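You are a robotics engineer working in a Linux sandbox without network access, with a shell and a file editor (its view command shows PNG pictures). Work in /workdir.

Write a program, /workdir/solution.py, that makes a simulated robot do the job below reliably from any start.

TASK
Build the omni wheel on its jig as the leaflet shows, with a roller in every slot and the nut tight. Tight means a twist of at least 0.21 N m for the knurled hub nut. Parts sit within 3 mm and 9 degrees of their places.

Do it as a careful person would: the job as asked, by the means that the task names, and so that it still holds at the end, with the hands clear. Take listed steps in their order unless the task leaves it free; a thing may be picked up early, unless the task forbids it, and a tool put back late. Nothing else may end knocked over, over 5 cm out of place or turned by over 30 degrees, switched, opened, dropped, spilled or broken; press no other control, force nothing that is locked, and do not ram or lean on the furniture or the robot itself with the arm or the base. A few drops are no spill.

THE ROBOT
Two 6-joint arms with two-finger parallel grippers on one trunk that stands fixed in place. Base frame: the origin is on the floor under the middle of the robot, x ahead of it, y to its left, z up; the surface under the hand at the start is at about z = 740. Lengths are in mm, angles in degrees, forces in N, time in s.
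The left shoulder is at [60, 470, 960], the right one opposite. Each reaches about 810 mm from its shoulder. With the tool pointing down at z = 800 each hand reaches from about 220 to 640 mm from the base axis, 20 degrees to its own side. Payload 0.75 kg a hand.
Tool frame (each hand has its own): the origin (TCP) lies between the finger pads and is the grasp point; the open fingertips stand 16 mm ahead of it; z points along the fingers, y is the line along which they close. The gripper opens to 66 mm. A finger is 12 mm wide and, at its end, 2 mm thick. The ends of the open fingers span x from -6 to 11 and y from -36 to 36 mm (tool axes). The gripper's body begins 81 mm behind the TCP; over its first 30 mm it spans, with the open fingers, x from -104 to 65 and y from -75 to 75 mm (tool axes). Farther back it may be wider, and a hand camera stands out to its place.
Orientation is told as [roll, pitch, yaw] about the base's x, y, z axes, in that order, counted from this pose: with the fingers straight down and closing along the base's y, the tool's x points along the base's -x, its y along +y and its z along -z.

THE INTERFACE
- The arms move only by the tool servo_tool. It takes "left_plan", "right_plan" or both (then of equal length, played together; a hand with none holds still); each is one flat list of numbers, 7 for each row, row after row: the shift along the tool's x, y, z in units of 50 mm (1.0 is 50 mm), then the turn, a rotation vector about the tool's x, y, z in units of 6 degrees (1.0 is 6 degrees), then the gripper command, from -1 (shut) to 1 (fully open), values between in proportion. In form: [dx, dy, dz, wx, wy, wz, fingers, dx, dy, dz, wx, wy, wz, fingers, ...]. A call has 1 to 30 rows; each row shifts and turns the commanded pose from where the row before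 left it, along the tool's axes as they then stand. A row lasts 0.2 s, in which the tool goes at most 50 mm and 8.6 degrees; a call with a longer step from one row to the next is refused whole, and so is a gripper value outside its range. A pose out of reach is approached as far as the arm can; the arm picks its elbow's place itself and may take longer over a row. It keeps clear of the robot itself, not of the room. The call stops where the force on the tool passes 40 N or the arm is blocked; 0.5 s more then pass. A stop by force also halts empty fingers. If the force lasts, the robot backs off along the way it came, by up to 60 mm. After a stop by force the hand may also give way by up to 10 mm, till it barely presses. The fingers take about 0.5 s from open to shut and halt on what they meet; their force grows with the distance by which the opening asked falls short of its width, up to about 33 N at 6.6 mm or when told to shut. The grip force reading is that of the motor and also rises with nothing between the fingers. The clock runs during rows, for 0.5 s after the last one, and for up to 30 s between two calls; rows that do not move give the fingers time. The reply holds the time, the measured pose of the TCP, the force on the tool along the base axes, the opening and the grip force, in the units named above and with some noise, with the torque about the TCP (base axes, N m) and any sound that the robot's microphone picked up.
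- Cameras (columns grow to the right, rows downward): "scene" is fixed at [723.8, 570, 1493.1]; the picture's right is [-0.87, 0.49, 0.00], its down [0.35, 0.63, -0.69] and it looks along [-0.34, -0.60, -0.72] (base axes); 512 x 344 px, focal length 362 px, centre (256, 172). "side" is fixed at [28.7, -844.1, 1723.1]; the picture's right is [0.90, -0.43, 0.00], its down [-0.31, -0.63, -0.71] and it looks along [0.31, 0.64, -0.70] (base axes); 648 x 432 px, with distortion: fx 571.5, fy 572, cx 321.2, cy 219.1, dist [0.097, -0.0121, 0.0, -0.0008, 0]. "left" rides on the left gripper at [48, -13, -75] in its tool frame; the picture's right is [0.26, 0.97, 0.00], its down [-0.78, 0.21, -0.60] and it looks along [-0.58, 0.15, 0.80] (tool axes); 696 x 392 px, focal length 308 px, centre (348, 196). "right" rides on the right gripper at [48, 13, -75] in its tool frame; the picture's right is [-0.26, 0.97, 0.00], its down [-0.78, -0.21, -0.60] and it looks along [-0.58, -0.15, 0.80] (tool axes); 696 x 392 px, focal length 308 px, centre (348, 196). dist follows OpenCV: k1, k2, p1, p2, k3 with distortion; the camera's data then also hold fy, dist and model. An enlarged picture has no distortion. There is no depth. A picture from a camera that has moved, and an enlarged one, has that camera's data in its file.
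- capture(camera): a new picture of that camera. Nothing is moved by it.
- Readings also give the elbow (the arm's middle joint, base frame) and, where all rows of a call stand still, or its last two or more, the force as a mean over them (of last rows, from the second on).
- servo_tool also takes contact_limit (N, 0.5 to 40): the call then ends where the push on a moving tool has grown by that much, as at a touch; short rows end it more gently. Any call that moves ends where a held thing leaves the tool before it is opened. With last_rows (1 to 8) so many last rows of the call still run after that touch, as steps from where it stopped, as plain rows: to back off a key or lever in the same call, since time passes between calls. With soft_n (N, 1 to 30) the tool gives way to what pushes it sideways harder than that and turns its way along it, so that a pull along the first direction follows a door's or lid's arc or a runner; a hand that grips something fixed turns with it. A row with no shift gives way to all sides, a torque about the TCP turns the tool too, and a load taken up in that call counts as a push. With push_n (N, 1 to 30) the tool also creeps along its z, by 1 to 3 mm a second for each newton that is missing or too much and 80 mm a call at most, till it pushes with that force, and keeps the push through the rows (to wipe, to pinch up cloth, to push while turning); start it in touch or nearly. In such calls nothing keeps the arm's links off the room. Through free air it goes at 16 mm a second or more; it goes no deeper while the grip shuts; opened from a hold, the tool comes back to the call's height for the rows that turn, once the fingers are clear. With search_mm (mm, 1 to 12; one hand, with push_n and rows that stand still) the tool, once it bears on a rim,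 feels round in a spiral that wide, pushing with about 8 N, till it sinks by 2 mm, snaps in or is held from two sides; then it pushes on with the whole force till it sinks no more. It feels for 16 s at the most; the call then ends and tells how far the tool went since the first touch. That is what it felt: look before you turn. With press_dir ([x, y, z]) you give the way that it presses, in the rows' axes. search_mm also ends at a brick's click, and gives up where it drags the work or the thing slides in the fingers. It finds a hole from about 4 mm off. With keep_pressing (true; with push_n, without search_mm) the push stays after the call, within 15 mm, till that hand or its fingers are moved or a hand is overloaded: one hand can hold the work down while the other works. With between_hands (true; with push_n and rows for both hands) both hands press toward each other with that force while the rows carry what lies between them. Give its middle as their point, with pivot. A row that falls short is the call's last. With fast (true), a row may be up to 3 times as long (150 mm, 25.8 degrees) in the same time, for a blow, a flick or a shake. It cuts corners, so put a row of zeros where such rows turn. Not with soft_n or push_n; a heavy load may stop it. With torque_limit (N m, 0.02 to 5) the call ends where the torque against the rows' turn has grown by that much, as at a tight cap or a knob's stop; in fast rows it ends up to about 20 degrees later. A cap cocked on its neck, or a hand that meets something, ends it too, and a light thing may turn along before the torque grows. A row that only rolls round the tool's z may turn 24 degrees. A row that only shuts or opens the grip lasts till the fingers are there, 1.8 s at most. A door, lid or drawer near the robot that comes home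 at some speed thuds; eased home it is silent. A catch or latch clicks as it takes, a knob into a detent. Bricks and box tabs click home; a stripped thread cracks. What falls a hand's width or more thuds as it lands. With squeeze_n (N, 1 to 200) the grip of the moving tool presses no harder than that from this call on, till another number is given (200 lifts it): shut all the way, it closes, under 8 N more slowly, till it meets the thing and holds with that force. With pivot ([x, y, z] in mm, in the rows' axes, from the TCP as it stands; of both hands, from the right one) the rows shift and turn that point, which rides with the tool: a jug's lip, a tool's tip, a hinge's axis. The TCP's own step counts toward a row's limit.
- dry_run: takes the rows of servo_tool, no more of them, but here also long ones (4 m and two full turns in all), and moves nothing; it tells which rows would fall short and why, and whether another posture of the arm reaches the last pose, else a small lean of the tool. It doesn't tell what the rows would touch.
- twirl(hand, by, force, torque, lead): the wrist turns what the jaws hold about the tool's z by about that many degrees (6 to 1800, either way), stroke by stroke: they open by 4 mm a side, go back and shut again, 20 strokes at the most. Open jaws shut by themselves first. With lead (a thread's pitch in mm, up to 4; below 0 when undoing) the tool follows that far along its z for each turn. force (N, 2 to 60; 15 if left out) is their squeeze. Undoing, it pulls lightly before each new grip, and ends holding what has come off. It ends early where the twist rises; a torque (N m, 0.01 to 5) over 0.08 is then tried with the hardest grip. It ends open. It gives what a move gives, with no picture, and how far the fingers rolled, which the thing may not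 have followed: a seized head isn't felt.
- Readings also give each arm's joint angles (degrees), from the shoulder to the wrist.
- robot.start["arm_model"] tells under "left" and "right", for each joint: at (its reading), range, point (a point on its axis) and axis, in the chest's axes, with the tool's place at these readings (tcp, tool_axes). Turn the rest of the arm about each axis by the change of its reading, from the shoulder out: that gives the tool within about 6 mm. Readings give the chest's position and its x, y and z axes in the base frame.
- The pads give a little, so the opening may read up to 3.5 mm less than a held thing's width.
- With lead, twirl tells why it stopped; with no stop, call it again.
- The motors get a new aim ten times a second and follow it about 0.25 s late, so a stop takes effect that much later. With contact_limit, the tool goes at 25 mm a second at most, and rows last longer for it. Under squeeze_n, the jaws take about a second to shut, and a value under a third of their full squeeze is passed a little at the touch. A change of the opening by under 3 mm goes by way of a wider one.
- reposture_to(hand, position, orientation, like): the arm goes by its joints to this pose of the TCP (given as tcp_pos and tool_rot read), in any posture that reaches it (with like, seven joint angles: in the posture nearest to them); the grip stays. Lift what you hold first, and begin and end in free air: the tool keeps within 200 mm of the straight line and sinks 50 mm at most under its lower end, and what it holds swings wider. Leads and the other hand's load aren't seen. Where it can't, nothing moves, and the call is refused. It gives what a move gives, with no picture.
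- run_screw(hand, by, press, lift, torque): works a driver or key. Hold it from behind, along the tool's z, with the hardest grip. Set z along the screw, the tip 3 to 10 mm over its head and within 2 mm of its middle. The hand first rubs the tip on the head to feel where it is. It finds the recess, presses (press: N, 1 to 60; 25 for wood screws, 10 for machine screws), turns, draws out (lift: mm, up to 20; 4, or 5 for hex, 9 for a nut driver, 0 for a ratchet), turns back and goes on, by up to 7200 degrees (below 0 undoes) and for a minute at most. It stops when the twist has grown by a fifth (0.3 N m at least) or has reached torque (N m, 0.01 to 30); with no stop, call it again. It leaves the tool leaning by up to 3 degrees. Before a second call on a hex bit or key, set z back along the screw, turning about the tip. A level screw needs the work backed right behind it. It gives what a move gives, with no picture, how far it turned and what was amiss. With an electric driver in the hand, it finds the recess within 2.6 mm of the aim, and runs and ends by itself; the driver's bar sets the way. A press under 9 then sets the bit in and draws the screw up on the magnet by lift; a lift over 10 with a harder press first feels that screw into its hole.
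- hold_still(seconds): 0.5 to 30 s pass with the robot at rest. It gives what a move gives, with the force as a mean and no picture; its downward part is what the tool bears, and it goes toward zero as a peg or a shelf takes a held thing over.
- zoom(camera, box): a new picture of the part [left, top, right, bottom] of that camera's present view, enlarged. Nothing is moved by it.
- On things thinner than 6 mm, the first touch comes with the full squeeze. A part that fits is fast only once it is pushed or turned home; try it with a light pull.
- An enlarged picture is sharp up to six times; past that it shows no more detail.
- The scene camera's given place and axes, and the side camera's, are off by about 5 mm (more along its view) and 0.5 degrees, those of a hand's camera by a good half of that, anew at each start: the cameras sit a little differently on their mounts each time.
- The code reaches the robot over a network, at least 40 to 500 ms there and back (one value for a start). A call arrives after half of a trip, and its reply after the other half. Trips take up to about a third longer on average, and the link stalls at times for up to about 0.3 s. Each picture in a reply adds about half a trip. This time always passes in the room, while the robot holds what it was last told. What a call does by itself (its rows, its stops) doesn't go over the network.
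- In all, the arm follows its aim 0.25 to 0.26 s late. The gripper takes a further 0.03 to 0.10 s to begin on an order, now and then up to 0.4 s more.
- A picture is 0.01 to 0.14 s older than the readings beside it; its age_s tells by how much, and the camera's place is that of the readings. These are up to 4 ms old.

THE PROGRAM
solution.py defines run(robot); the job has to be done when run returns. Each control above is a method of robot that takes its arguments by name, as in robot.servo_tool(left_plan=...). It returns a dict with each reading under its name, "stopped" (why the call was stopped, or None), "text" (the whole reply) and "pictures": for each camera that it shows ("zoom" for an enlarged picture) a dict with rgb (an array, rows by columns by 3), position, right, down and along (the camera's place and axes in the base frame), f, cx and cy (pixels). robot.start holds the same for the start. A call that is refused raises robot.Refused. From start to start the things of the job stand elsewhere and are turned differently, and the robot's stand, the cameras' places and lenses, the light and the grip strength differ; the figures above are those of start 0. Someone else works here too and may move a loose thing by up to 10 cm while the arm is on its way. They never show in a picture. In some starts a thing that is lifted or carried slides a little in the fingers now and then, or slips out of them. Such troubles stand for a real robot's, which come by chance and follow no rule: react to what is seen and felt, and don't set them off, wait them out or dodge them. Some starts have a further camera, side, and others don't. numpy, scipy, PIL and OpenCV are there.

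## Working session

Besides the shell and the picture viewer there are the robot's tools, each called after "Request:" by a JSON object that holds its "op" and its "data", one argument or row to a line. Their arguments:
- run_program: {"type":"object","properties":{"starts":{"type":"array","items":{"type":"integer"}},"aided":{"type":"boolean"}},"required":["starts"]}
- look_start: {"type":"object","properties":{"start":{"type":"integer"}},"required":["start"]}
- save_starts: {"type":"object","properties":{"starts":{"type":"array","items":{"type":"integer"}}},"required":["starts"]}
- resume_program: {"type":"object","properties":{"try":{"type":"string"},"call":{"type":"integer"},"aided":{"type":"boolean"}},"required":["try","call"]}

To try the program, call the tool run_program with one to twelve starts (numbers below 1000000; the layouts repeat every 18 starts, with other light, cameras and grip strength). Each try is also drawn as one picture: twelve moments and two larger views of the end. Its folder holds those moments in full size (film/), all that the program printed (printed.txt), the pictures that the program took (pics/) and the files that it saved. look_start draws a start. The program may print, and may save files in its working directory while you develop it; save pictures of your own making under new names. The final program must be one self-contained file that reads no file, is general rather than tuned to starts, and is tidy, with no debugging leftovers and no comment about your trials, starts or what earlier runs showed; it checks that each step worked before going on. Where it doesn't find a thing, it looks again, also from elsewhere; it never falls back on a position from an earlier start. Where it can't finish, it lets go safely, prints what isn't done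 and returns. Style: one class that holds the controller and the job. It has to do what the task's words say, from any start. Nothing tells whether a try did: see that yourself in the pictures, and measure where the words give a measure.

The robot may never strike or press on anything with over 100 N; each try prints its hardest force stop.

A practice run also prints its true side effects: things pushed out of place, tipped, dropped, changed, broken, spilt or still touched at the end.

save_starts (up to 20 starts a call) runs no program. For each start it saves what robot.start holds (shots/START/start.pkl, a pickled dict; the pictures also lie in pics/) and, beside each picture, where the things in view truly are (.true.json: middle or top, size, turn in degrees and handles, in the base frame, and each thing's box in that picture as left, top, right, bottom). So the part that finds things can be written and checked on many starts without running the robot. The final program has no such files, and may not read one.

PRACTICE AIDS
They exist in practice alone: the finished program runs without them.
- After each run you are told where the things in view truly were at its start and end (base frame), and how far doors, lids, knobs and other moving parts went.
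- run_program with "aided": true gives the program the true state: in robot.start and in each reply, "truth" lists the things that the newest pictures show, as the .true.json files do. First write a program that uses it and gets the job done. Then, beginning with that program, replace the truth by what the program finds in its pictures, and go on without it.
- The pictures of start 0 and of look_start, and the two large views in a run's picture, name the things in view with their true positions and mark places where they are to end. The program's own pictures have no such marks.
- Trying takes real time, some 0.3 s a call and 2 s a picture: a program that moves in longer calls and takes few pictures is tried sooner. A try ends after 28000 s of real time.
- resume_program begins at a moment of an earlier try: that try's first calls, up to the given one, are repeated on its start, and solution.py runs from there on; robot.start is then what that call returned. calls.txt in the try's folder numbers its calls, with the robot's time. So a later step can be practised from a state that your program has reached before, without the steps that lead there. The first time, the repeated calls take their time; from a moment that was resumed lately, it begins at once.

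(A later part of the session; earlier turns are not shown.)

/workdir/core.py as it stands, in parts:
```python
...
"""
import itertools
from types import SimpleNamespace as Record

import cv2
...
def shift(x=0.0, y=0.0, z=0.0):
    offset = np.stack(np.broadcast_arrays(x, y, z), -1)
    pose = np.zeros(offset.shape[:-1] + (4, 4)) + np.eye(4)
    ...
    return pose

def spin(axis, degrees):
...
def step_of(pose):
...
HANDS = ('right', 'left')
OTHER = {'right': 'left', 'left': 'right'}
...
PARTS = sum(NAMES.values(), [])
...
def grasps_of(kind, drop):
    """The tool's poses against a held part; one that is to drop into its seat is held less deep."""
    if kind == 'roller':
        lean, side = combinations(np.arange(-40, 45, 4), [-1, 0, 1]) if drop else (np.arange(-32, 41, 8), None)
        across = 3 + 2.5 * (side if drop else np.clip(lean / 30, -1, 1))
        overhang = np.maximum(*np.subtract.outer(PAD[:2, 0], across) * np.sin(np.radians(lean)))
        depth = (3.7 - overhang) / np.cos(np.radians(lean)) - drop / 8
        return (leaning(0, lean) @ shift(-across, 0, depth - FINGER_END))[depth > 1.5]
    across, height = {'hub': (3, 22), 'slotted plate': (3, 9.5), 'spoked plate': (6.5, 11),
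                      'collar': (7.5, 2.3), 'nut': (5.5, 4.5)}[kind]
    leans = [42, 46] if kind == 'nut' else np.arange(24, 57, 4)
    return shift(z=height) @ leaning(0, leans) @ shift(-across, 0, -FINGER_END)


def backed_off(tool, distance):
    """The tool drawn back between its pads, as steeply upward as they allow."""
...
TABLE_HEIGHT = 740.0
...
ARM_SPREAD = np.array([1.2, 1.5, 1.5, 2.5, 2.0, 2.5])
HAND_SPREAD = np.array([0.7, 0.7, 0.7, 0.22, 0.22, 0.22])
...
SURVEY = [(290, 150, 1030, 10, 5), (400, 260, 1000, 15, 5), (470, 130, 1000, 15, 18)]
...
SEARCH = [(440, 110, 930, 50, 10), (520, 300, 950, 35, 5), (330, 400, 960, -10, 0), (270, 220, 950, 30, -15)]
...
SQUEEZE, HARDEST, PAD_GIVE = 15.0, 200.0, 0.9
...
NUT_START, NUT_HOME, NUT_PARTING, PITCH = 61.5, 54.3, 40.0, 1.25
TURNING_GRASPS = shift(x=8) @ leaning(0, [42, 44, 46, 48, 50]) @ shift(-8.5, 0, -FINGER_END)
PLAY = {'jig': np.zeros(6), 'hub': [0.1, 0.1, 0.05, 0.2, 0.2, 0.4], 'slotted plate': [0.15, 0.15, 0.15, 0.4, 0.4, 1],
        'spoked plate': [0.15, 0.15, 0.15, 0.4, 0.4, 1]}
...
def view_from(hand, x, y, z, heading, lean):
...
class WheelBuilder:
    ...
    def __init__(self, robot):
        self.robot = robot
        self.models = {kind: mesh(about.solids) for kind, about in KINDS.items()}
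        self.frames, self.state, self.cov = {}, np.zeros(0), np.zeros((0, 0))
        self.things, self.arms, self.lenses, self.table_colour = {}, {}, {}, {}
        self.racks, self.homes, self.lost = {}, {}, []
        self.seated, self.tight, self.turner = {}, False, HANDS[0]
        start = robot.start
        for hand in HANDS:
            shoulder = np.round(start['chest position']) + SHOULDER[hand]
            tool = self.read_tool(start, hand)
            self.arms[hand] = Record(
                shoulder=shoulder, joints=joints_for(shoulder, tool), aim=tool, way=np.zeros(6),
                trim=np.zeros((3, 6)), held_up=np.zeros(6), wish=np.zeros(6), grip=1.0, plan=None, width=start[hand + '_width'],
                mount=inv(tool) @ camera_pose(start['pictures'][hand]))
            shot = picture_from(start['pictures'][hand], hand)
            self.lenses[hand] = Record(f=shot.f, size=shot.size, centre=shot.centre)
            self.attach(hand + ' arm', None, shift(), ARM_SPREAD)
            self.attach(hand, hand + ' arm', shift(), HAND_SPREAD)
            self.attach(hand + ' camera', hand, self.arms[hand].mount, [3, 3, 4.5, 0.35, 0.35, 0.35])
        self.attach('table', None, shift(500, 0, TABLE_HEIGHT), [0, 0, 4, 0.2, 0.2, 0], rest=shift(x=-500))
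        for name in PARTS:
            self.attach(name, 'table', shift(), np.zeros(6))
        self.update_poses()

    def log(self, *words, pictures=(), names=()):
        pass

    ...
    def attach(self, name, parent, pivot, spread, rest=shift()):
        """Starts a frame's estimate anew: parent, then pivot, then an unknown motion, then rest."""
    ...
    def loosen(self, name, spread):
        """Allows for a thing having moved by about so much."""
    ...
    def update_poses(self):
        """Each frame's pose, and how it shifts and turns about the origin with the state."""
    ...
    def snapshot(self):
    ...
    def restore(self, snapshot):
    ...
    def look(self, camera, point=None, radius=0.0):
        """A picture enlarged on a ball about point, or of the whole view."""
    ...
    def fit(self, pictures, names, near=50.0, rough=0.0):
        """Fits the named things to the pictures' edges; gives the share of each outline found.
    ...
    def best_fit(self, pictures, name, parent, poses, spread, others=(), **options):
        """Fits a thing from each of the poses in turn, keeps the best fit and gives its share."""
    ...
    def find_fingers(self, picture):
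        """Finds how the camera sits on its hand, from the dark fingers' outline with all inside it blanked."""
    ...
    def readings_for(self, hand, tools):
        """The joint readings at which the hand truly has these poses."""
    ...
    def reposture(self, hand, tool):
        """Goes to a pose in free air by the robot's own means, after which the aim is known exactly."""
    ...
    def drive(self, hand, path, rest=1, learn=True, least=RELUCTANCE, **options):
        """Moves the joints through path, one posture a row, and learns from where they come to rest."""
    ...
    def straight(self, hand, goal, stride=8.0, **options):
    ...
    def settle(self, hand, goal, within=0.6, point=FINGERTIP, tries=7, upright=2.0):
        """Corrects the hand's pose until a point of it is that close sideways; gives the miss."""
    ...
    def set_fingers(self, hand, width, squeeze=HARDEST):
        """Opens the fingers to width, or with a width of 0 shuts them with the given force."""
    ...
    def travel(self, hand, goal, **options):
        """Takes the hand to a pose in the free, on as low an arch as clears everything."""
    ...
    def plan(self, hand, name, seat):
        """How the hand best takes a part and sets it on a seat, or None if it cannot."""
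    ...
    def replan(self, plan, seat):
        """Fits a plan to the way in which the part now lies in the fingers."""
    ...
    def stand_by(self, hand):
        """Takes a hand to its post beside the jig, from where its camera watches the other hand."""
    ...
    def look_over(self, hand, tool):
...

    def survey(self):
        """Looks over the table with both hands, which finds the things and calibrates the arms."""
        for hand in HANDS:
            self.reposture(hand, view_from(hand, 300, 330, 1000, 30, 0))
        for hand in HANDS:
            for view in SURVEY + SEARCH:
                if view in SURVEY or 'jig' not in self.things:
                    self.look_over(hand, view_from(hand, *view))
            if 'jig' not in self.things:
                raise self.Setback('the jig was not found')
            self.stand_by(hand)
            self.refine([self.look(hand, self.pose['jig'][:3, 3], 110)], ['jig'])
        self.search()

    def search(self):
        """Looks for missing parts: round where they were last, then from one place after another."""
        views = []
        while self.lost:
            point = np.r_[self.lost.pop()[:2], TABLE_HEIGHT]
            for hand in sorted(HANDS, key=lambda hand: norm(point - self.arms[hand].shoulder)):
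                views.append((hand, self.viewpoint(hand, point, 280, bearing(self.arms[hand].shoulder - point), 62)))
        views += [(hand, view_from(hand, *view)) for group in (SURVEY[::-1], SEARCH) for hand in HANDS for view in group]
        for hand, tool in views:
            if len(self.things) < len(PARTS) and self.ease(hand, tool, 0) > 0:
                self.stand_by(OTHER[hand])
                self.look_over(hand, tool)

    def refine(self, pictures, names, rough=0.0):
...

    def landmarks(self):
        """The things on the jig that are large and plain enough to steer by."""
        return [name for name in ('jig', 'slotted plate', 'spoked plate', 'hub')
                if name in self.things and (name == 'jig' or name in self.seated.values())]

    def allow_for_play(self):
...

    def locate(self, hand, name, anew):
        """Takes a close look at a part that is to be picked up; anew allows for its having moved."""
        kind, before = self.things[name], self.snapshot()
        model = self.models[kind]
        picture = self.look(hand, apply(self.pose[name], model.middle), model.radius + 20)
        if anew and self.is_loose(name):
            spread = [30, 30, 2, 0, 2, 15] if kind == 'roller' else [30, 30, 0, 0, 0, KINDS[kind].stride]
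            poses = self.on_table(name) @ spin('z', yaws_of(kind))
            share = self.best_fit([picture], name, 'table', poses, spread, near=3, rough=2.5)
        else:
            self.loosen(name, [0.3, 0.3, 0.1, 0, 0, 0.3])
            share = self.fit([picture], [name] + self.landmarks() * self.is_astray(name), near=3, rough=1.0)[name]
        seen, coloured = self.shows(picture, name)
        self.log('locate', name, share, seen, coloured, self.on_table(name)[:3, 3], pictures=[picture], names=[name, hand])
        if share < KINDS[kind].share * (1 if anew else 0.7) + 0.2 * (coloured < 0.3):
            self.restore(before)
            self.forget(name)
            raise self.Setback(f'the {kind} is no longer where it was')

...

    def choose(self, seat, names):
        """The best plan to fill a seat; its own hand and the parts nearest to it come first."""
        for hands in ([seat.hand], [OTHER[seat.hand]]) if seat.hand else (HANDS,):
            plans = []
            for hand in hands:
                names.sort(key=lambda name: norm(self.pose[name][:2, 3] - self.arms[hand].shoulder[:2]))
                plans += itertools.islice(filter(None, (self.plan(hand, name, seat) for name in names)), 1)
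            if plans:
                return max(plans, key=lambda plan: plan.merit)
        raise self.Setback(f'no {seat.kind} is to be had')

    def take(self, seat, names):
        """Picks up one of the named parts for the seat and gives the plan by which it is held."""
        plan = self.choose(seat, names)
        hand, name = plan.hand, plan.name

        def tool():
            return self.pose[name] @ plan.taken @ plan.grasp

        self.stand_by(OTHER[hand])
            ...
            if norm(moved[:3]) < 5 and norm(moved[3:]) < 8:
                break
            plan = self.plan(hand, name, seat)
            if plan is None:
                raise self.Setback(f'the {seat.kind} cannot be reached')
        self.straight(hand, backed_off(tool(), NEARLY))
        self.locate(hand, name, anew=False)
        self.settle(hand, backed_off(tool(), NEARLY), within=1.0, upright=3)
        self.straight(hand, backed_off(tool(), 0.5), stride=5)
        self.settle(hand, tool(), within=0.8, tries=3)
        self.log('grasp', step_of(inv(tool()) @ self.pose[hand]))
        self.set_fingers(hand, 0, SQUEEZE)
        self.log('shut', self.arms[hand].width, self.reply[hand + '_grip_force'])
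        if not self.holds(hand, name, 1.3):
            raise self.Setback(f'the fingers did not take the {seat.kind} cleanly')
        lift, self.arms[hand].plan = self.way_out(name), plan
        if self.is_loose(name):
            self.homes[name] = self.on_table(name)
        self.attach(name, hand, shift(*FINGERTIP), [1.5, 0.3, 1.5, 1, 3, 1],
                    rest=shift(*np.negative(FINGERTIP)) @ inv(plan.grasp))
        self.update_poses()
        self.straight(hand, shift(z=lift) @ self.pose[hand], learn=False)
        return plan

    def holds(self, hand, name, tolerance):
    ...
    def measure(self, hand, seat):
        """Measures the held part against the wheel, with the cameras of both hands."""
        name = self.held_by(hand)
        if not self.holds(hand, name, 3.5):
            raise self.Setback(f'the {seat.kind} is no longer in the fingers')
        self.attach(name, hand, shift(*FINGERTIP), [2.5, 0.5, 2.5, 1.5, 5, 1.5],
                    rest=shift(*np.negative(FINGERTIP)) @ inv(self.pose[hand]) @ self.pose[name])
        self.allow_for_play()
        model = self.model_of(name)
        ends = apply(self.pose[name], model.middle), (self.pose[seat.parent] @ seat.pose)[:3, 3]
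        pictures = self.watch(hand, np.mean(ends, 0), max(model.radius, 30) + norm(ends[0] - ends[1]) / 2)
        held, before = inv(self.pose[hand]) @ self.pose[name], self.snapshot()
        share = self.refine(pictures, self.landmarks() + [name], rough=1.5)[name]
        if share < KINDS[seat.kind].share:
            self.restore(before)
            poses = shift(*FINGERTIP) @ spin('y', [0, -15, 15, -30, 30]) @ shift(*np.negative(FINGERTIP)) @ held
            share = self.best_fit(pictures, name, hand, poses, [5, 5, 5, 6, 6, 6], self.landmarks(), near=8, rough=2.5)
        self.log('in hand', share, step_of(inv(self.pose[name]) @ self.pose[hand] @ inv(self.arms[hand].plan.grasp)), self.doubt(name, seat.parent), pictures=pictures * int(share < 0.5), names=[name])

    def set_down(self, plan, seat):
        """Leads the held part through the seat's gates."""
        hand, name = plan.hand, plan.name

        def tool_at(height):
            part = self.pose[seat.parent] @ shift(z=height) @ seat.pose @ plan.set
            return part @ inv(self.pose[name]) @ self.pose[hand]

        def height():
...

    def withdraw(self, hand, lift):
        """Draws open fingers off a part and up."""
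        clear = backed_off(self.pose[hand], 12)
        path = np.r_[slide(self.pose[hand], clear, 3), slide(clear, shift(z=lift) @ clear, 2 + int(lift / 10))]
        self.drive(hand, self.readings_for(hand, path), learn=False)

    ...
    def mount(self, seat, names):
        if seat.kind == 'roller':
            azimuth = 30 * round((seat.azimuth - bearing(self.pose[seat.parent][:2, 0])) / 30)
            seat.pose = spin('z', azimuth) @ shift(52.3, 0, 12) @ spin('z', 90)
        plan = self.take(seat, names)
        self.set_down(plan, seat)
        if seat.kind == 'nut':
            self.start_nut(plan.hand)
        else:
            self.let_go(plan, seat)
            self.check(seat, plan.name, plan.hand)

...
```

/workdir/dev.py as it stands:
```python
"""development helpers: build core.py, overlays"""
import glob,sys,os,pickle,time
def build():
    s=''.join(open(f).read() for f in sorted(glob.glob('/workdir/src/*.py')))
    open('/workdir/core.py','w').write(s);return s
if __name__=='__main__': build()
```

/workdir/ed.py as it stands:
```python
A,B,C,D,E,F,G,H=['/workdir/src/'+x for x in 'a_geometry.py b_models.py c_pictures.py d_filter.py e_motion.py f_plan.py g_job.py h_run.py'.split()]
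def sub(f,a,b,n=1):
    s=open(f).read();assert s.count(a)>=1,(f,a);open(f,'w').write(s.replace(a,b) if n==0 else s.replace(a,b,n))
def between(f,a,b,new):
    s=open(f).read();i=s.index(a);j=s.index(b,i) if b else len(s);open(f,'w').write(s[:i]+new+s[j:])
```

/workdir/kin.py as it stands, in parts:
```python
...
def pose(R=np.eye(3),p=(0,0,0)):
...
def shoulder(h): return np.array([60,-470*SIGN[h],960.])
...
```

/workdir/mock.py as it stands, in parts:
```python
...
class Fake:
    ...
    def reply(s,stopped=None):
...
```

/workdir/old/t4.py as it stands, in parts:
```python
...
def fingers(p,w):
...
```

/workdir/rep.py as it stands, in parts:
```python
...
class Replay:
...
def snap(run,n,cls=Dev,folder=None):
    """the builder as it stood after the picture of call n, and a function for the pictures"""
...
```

```bash
cd /workdir && cat > /tmp/s2.py <<'E'
import re,glob,sys,collections
import numpy as np
for f in sorted(sum([glob.glob(f'/workdir/runs/{p}*/log.txt') for p in sys.argv[1:]],[])):
    a,b,c=[],[],[];kind=None
    for l in open(f):
        w=l.split()
        if len(w)>2 and w[1]=='checkpoint': kind=w[2]
        if ' refine ' in l:
            d={k.strip():float(v) for k,v in re.findall(r'([a-z][a-z 0-9]*):(\d\.\d+)',l.split('{')[1])}
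            if kind=='roller': a.append(d.get('slotted plate',np.nan));c.append(d.get('jig'))
            if kind in('collar','nut'): b.append(d.get('spoked plate',np.nan))
    q=lambda x:np.round(np.nanpercentile(x,[0,10,50]),2) if x else ''
    print(f.split('/')[-2],'slotted',q(a),'jig',q(c),'spoked',q(b))
E
python3 /tmp/s2.py 022
```

```text
022_start15 slotted  jig  spoked [0.73 0.75 0.77]
022_start16 slotted  jig  spoked [0.68 0.73 0.75]
022_start34 slotted  jig  spoked [0.75 0.76 0.77]
022_start39 slotted [0.81 0.82 0.83] jig [0.71 0.73 0.84] spoked [0.76 0.77 0.78]
022_start41 slotted [0.78 0.79 0.81] jig [0.73 0.76 0.84] spoked [0.7  0.72 0.76]
022_start42 slotted [0.79 0.8  0.83] jig [0.69 0.73 0.9 ] spoked [0.39 0.4  0.41]
022_start43 slotted [0.79 0.82 0.84] jig [0.7  0.74 0.88] spoked [0.79 0.79 0.8 ]
022_start44 slotted [0.79 0.79 0.82] jig [0.5  0.64 0.84] spoked [0.74 0.75 0.77]
022_start47 slotted [0.83 0.83 0.85] jig [0.82 0.85 0.9 ] spoked 
022_start48 slotted [0.8  0.82 0.85] jig [0.65 0.83 0.89] spoked [0.77 0.78 0.8 ]
022_start5 slotted  jig  spoked [0.74 0.76 0.77]
022_start50 slotted  jig  spoked 
```

```bash
cd /workdir && cat > /tmp/e.py <<'E'
import sys;sys.path.insert(0,'/workdir')
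from ed import *
N='/workdir/src/g_nut.py'
sub(D,"TURNING_GRASPS = shift(x=8) @","TURNING_GRASPS = shift(-0.5, 0, 1.8) @")
sub(B,"'nut': (5.5, 4.5)}","'nut': (7, 3.4)}")
# ---- landmarks, watch
between(G,"    def landmarks(self):","    def locate(self",'''    def top_plate(self):
        return [name for name in ('spoked plate', 'slotted plate') if name in self.seated][:1]

    def landmarks(self):
        """The things on the jig that are large and plain enough to steer by."""
        return ['jig'] + self.top_plate() + ['hub'] * ('hub' in self.seated)

    def watch(self, hand, point, radius):
        """Pictures of a place from both hands. The parts on the jig may have moved within their play."""
        pictures = [self.look(camera, point, radius) for camera in (hand, OTHER[hand])]
        for name in self.landmarks():
            self.loosen(name, PLAY[name])
        for plate in self.top_plate():
            before, parent = self.snapshot(), self.frames[plate].parent
            share = self.fit(pictures, ['jig', plate], rough=1.5)[plate]
            self.restore(before)
            if share < 0.6:
                poses = inv(self.pose[parent]) @ self.pose[plate] @ spin('z', [-10, -5, 5, 10])
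                found = self.best_fit(pictures, plate, parent, poses, [0.5, 0.5, 0.5, 1, 1, 3], ['jig'], rough=1.5)
                self.log('follow', plate, share, found)
                if found < 0.6:
                    self.restore(before)
        return pictures

''')
sub(G,"        self.allow_for_play()\n","",0)
sub(N,"        self.allow_for_play()\n","",0)
# ---- choose / take
between(G,"    def choose(self","    def take(self",'''    def choose(self, seat, names):
        """The best plan to fill a seat; its own hand comes first, and parts that are near and untried."""
        for hands in ([seat.hand], [OTHER[seat.hand]]) if seat.hand else (HANDS,):
            plans = []
            for hand in hands:
                names.sort(key=lambda name: (self.tries[hand, name], norm(self.pose[name][:2, 3] - self.arms[hand].shoulder[:2])))
                plans += itertools.islice(filter(None, (self.plan(hand, name, seat) for name in names)), 1)
            if plans:
                return max(plans, key=lambda plan: plan.merit - self.tries[plan.hand, plan.name])
        raise self.Setback(f'no {seat.kind} is to be had')

''')
between(G,"        self.straight(hand, backed_off(tool(), 0.5), stride=5)","        lift, self.arms[hand].plan",'''        self.straight(hand, backed_off(tool(), 0.5), stride=5)
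        self.tries[hand, name] += 1
        for rise in (0, 1.5):
            plan.grasp = inv(self.pose[name] @ plan.taken) @ shift(z=rise) @ tool()
            self.settle(hand, tool(), within=0.8, tries=3, upright=1.5)
            self.log('grasp', step_of(inv(tool()) @ self.pose[hand]))
            self.set_fingers(hand, 0, SQUEEZE)
            self.log('shut', self.arms[hand].width, self.reply[hand + '_grip_force'])
            if self.holds(hand, name, 1.3):
                break
            self.set_fingers(hand, plan.width)
        else:
            raise self.Setback(f'the fingers did not take the {seat.kind} cleanly')
''')
sub(A,"import itertools\n","import itertools\nfrom collections import Counter\n")
sub(D,"self.racks, self.homes, self.lost = {}, {}, []","self.racks, self.homes, self.lost, self.tries = {}, {}, [], Counter()")
# ---- set_down
between(G,"    def set_down(self","    def withdraw(self",'''    def tool_at(self, plan, height):
        """The hand's pose with its part at that height over the seat."""
        part = self.pose[plan.seat.parent] @ shift(z=height) @ plan.seat.pose @ plan.set
        return part @ inv(self.pose[plan.name]) @ self.pose[plan.hand]

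    def height_of(self, plan):
        return (inv(self.pose[plan.seat.parent]) @ self.pose[plan.name])[2, 3] - plan.seat.pose[2, 3]

    def bring_over(self, plan):
        """Carries the held part to above its seat and measures how it lies in the fingers."""
        for _ in range(3):
            self.travel(plan.hand, self.tool_at(plan, plan.seat.gates[0] + 10))
            self.measure(plan.hand, plan.seat)
            slid = step_of(inv(self.pose[plan.name] @ plan.grasp) @ self.pose[plan.hand])
            if norm(slid[:3]) < 4 and norm(slid[3:]) < 10:
                return
            self.replan(plan, plan.seat)

    def line_up(self, plan, height):
        origin, within = (inv(self.pose[plan.hand]) @ self.pose[plan.name])[:3, 3], plan.seat.within
        self.straight(plan.hand, self.tool_at(plan, height))
        self.settle(plan.hand, self.tool_at(plan, height), within, origin, upright=2.5 / within)

    def wiggle(self, plan, height, radius):
        """Circles the held part and rocks it to and fro, pressing it down toward that height."""
        time = np.linspace(0, 2 * np.pi, 21)[1:]
        reach, axis = radius * np.abs(np.sin(time / 2)) ** 0.7, shift(*self.pose[plan.name][:3, 3])
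        sway = shift(reach * np.cos(2 * time), reach * np.sin(2 * time)) @ axis @ spin('z', 2.5 * np.sin(3 * time)) @ inv(axis)
        self.drive(plan.hand, self.readings_for(plan.hand, sway @ self.tool_at(plan, height)), learn=False)

    def pass_gate(self, plan, gate):
        """Leads the held part past a rim. Where it catches it is wiggled, or lifted and measured anew."""
        below, through = max(gate - 6, plan.drop), max(gate - 2.5, 2)
        for attempt in range(5):
            self.line_up(plan, gate + 3)
            self.straight(plan.hand, self.tool_at(plan, below), stride=4.5, learn=False)
            self.log('gate', gate, self.height_of(plan), step_of(inv(self.tool_at(plan, below)) @ self.pose[plan.hand]), self.reply[plan.hand + '_contact_force'])
            if self.height_of(plan) > through and plan.seat.kind != 'roller':
                self.wiggle(plan, below, 2 + attempt / 2)
                self.log('wiggled', gate, self.height_of(plan), step_of(inv(self.tool_at(plan, below)) @ self.pose[plan.hand]), self.reply[plan.hand + '_contact_force'])
            if self.height_of(plan) < through:
                return
            self.straight(plan.hand, self.tool_at(plan, gate + 5), learn=False)
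            self.measure(plan.hand, plan.seat)
        raise self.Setback(f'the {plan.seat.kind} does not go in')

    def lower(self, plan):
        """Takes the held part the rest of the way down."""
        for press in (0, 4):
            left = self.height_of(plan) - plan.drop
            if left > 1.5:
                self.straight(plan.hand, self.tool_at(plan, plan.drop - min(left, press)), stride=5, learn=False)
        self.log('down', self.height_of(plan), step_of(inv(self.tool_at(plan, plan.drop)) @ self.pose[plan.hand]))

    def let_go(self, plan):
        self.set_fingers(plan.hand, plan.parting)
        self.attach(plan.name, plan.seat.parent, plan.seat.pose @ plan.set, [1, 1, 2, 2, 2, 3])
        self.withdraw(plan.hand, plan.seat.gates[0] + 8)

''')
sub(G,"        self.set_down(plan, seat)\n        if seat.kind == 'nut':","        self.bring_over(plan)\n        for gate in seat.gates:\n            self.pass_gate(plan, gate)\n        self.lower(plan)\n        if seat.kind == 'nut':")
sub(G,"self.let_go(plan, seat)","self.let_go(plan)")
sub(H,"        self.set_down(plan, seat)\n        self.let_go(plan, seat)","        self.bring_over(plan)\n        self.line_up(plan, 7)\n        self.lower(plan)\n        self.let_go(plan)")
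# ---- survey
between(G,"    def survey(self","    def search(self",'''    def survey(self):
        """Looks over the table with both hands, which finds the things and calibrates the arms."""
        self.start_estimate()
        self.tries['survey'] += 1
        views = SURVEY if self.tries['survey'] % 2 else SURVEY[::-1]
        for hand in HANDS:
            self.reposture(hand, view_from(hand, 300, 330, 1000, 30, 0))
        for hand in HANDS:
            self.find_fingers(self.look(hand))
            for view in views + SEARCH:
                if view in views or 'jig' not in self.things:
                    self.look_over(hand, view_from(hand, *view))
            if 'jig' not in self.things:
                raise self.Setback('the jig was not found')
            self.stand_by(hand)
            if self.refine([self.look(hand, self.pose['jig'][:3, 3], 110)], ['jig'])['jig'] < 0.5:
                self.things.clear()
                raise self.Setback(f'the {hand} camera does not show the jig where it should be')
        self.search()

''')
between(D,"            self.attach(hand + ' arm', None","    def log(self",'''        self.start_estimate()

    def start_estimate(self):
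        """Sets out from the robot's own figures, with no thing known."""
        self.things, self.racks, self.homes = {}, {}, {}
        for hand, arm in self.arms.items():
            self.attach(hand + ' arm', None, shift(), ARM_SPREAD)
            self.attach(hand, hand + ' arm', shift(), HAND_SPREAD)
            self.attach(hand + ' camera', hand, arm.mount, [3, 3, 4.5, 0.35, 0.35, 0.35])
        self.attach('table', None, shift(500, 0, TABLE_HEIGHT), [0, 0, 4, 0.2, 0.2, 0], rest=shift(x=-500))
        for name in PARTS:
            self.attach(name, 'table', shift(), np.zeros(6))
        self.update_poses()

''')
sub(D,"self.things, self.arms, self.lenses, self.table_colour = {}, {}, {}, {}\n        self.racks, self.homes, self.lost, self.tries = {}, {}, [], Counter()","self.arms, self.lenses, self.table_colour = {}, {}, {}\n        self.lost, self.tries = [], Counter()")
E
python3 /tmp/e.py && python3 dev.py && grep -n "def find_fingers" -B2 -A8 core.py | head -20; python3 - <<'E'
import sys;sys.path.insert(0,'/workdir')
from rep import *
import os
b,pic=snap('022_start34',4)
print([ (c[0],c[1]) for c in Replay('022_start34').calls[305:316]])
E
python3 mont.py v/a.png 2 700 runs/022_start34/film/00* runs/022_start34/film/01*
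```

```text
841-        return False
842-
843:    def find_fingers(self, picture):
844-        """Finds how the camera sits on its hand, from the dark fingers' outline with all inside it blanked."""
845-        blanked = Record(**vars(picture))
846-        blanked.tones = np.maximum(picture.tones, 0.65 * np.percentile(picture.tones, 70, axis=(0, 1))).astype(np.float32)
847-        return self.fit([blanked], [picture.camera], rough=2.5)
848-
849-    def review(self, picture):
850-        """Brings the estimate in line with a wide picture: what has gone is dropped, what is new is added."""
851-        self.learn_table_colour(picture)
[(306, 'servo_tool'), (307, 'servo_tool'), (308, 'servo_tool'), (309, 'servo_tool'), (310, 'servo_tool'), (311, 'zoom'), (312, 'zoom'), (313, 'servo_tool'), (314, 'servo_tool'), (315, 'servo_tool'), (316, 'servo_tool')]
```

```bash
cd /workdir && ls && wc -l src/*.py && cat dev.py && cat solution.py && cat ed.py && cat dbg.py && cat nutexp.py
```

```text
__pycache__
core.py
dbg.py
dev.py
e1.py
e2.py
ed.py
ikfit.py
ikfit2.py
jd.py
kin.py
mock.py
mont.py
nutexp.py
old
parts.py
pics
rep.py
rp
runs
shapefit.py
shots
solution.py
src
start0
t1.py
t10.py
t11.py
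t12.py
t13.py
t14.py
t15.py
t16.py
t17.py
t18.py
t2.py
t3.py
t4.py
t5.py
t6.py
t7.py
t8.py
t9.py
track.py
v
vis.py
  132 src/a_geometry.py
  210 src/b_models.py
  122 src/c_pictures.py
  413 src/d_filter.py
  100 src/e_motion.py
  129 src/f_plan.py
  305 src/g_job.py
  128 src/g_nut.py
   65 src/h_run.py
 1604 total
"""development helpers: build core.py, overlays"""
import glob,sys,os,pickle,time
def build():
    s=''.join(open(f).read() for f in sorted(glob.glob('/workdir/src/*.py')))
    open('/workdir/core.py','w').write(s);return s
if __name__=='__main__': build()
import sys,os;sys.path.insert(0,'/workdir')
from nutexp import *
def run(robot):
    n=int(os.getcwd().split('start')[-1])
    b=start(robot,Exp);b.depth=[1.0,3.5][n%2];b.more=n<36
    t=time.time()
    guarded(b,lambda:b.build([s for s in SEATS if s.kind!='roller' or n>=36],8))
    print('real',time.time()-t,time.strftime('%H:%M:%S'))
A,B,C,D,E,F,G,H=['/workdir/src/'+x for x in 'a_geometry.py b_models.py c_pictures.py d_filter.py e_motion.py f_plan.py g_job.py h_run.py'.split()]
def sub(f,a,b,n=1):
    s=open(f).read();assert s.count(a)>=1,(f,a);open(f,'w').write(s.replace(a,b) if n==0 else s.replace(a,b,n))
def between(f,a,b,new):
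    s=open(f).read();i=s.index(a);j=s.index(b,i) if b else len(s);open(f,'w').write(s[:i]+new+s[j:])
from core import *
import core,pickle,time,os,traceback
np.set_printoptions(precision=2,suppress=True,linewidth=190)
def overlay(b,pic,names,scale=1,text=''):
    im=cv2.resize(pic.rgb[...,::-1],None,fx=scale,fy=scale,interpolation=cv2.INTER_CUBIC)
    for t in b.trace([pic],[n for n in names if n in b.things or n in HANDS],400):
        for u in (b.pixels_of(t,t.normals)[0]+0.5)*scale-0.5:
            cv2.circle(im,(int(round(u[0]*8)),int(round(u[1]*8))),5,(255,0,255) if t.name in HANDS else (0,255,0),-1,cv2.LINE_AA,3)
    cv2.putText(im,text,(3,im.shape[0]-6),0,0.5,(0,0,0),3);cv2.putText(im,text,(3,im.shape[0]-6),0,0.5,(255,255,255),1)
    return im
class Recorder:
    """wraps the robot: counts calls and keeps every reply"""
    def __init__(s,robot,n=0): s.r=robot;s.start=robot.start;s.Refused=robot.Refused;s.n=n;s.log=[];s.truth=robot.start.get('truth')
    def __getattr__(s,k):
        f=getattr(s.r,k)
        def g(**a):
            s.n+=1;r=f(**a)
            if r.get('truth'): s.truth=r['truth']
            s.log.append((s.n,k,a,r));return r
        return g
def fmt(w):
    if isinstance(w,dict): return '{'+' '.join(f'{k}:{fmt(v)}' for k,v in w.items())+'}'
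    if isinstance(w,(float,np.floating)): return f'{w:.2f}'
    if isinstance(w,(list,tuple,np.ndarray)) and len(w) and not isinstance(w[0],str): return '['+' '.join(f'{x:.2f}' for x in np.ravel(w))+']'
    return str(w)
class Dev(WheelBuilder):
    extra=True
    def log(s,*words,pictures=(),names=()):
        with open('log.txt','a') as f: print(s.robot.n,*map(fmt,words),file=f)
        os.makedirs('o',exist_ok=True)
        for p in pictures:
            if isinstance(p,str):
                if not s.extra: continue
                m=s.model_of(names[0]);p=s.look(p,apply(s.pose[names[0]],m.middle),min(m.radius,40)+20)
            cv2.imwrite(f'o/{s.robot.n:04d}_{words[0].replace(" ","")}_{p.camera}.jpg',overlay(s,p,names,1,f'{s.robot.n} {words[0]} {p.camera}'),[1,92])
        if words[0]=='checkpoint':
            pickle.dump({k:v for k,v in s.__dict__.items() if k not in('robot','models','reply')},open(f'ck_{s.robot.n}.pkl','wb'))
    def look(s,camera,point=None,radius=0.0):
        p=super().look(camera,point,radius)
        os.makedirs('s',exist_ok=True)
        pickle.dump({k:v for k,v in s.__dict__.items() if k not in('robot','models','lenses','reply')},open(f's/{s.robot.n}.pkl','wb'))
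        return p
def start(robot,cls=Dev,run=None,call=0):
    R=Recorder(robot,call)
    if run is None: return cls(R)
    b=cls.__new__(cls);b.robot=R;b.models={kind: mesh(about.solids) for kind, about in KINDS.items()}
    b.__dict__.update(pickle.load(open(f'/workdir/runs/{run}/ck_{call}.pkl','rb')));return b
def guarded(b,f):
    t=time.process_time()
    try: f()
    except Exception:
        b.log('EXC',traceback.format_exc());print(traceback.format_exc()[-600:])
    b.log('checkpoint','end, cpu',time.process_time()-t)
    pickle.dump((b.robot.start,[(n,k,a,{x:y for x,y in r.items() if x!='pictures'}) for n,k,a,r in b.robot.log]),open('log.pkl','wb'))
from dbg import *
class Exp(Dev):
    more=False
    def log(s,*w,**k):
        if w[0]=='turn':
            _,angle,limit,st,level=w;hand=st.hand;r=s.reply
            head=bearing((inv(s.round_stud(st.middle,0,shift()))@s.pose[hand]@inv(st.grasp))[:2,0]);goal=s.round_stud(st.middle+head,level,st.grasp)
            e=apply(s.pose[hand],(8.5,0,16))-apply(goal,(8.5,0,16))
            snd=[l for l in r['text'].split('\n') if 'sound' in l.lower() or 'crack' in l.lower() or 'click' in l.lower()]
            w=('turn',angle,'lim',limit,'got',angle/2-head,'e',e,'M',s.twist(hand),'w',r[hand+'_width'],r[hand+'_grip_force'],'STOP' if r['stopped'] else '',' '.join(snd))
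        super().log(*w,**k)
    def after(s,st,z):
        if not s.more: return
        for lim in (0.4,0.5):
            if not any(s.turn_nut(st,z,35,lim) for _ in range(2)): break
            z=s.see_nut(st.hand,z)
        for lim in (0.15,0.2,0.25,0.3,0.4,0.5,0.5,0.5):
            s.turn_nut(st,z,-35,lim);z2=s.see_nut(st.hand,z)
```

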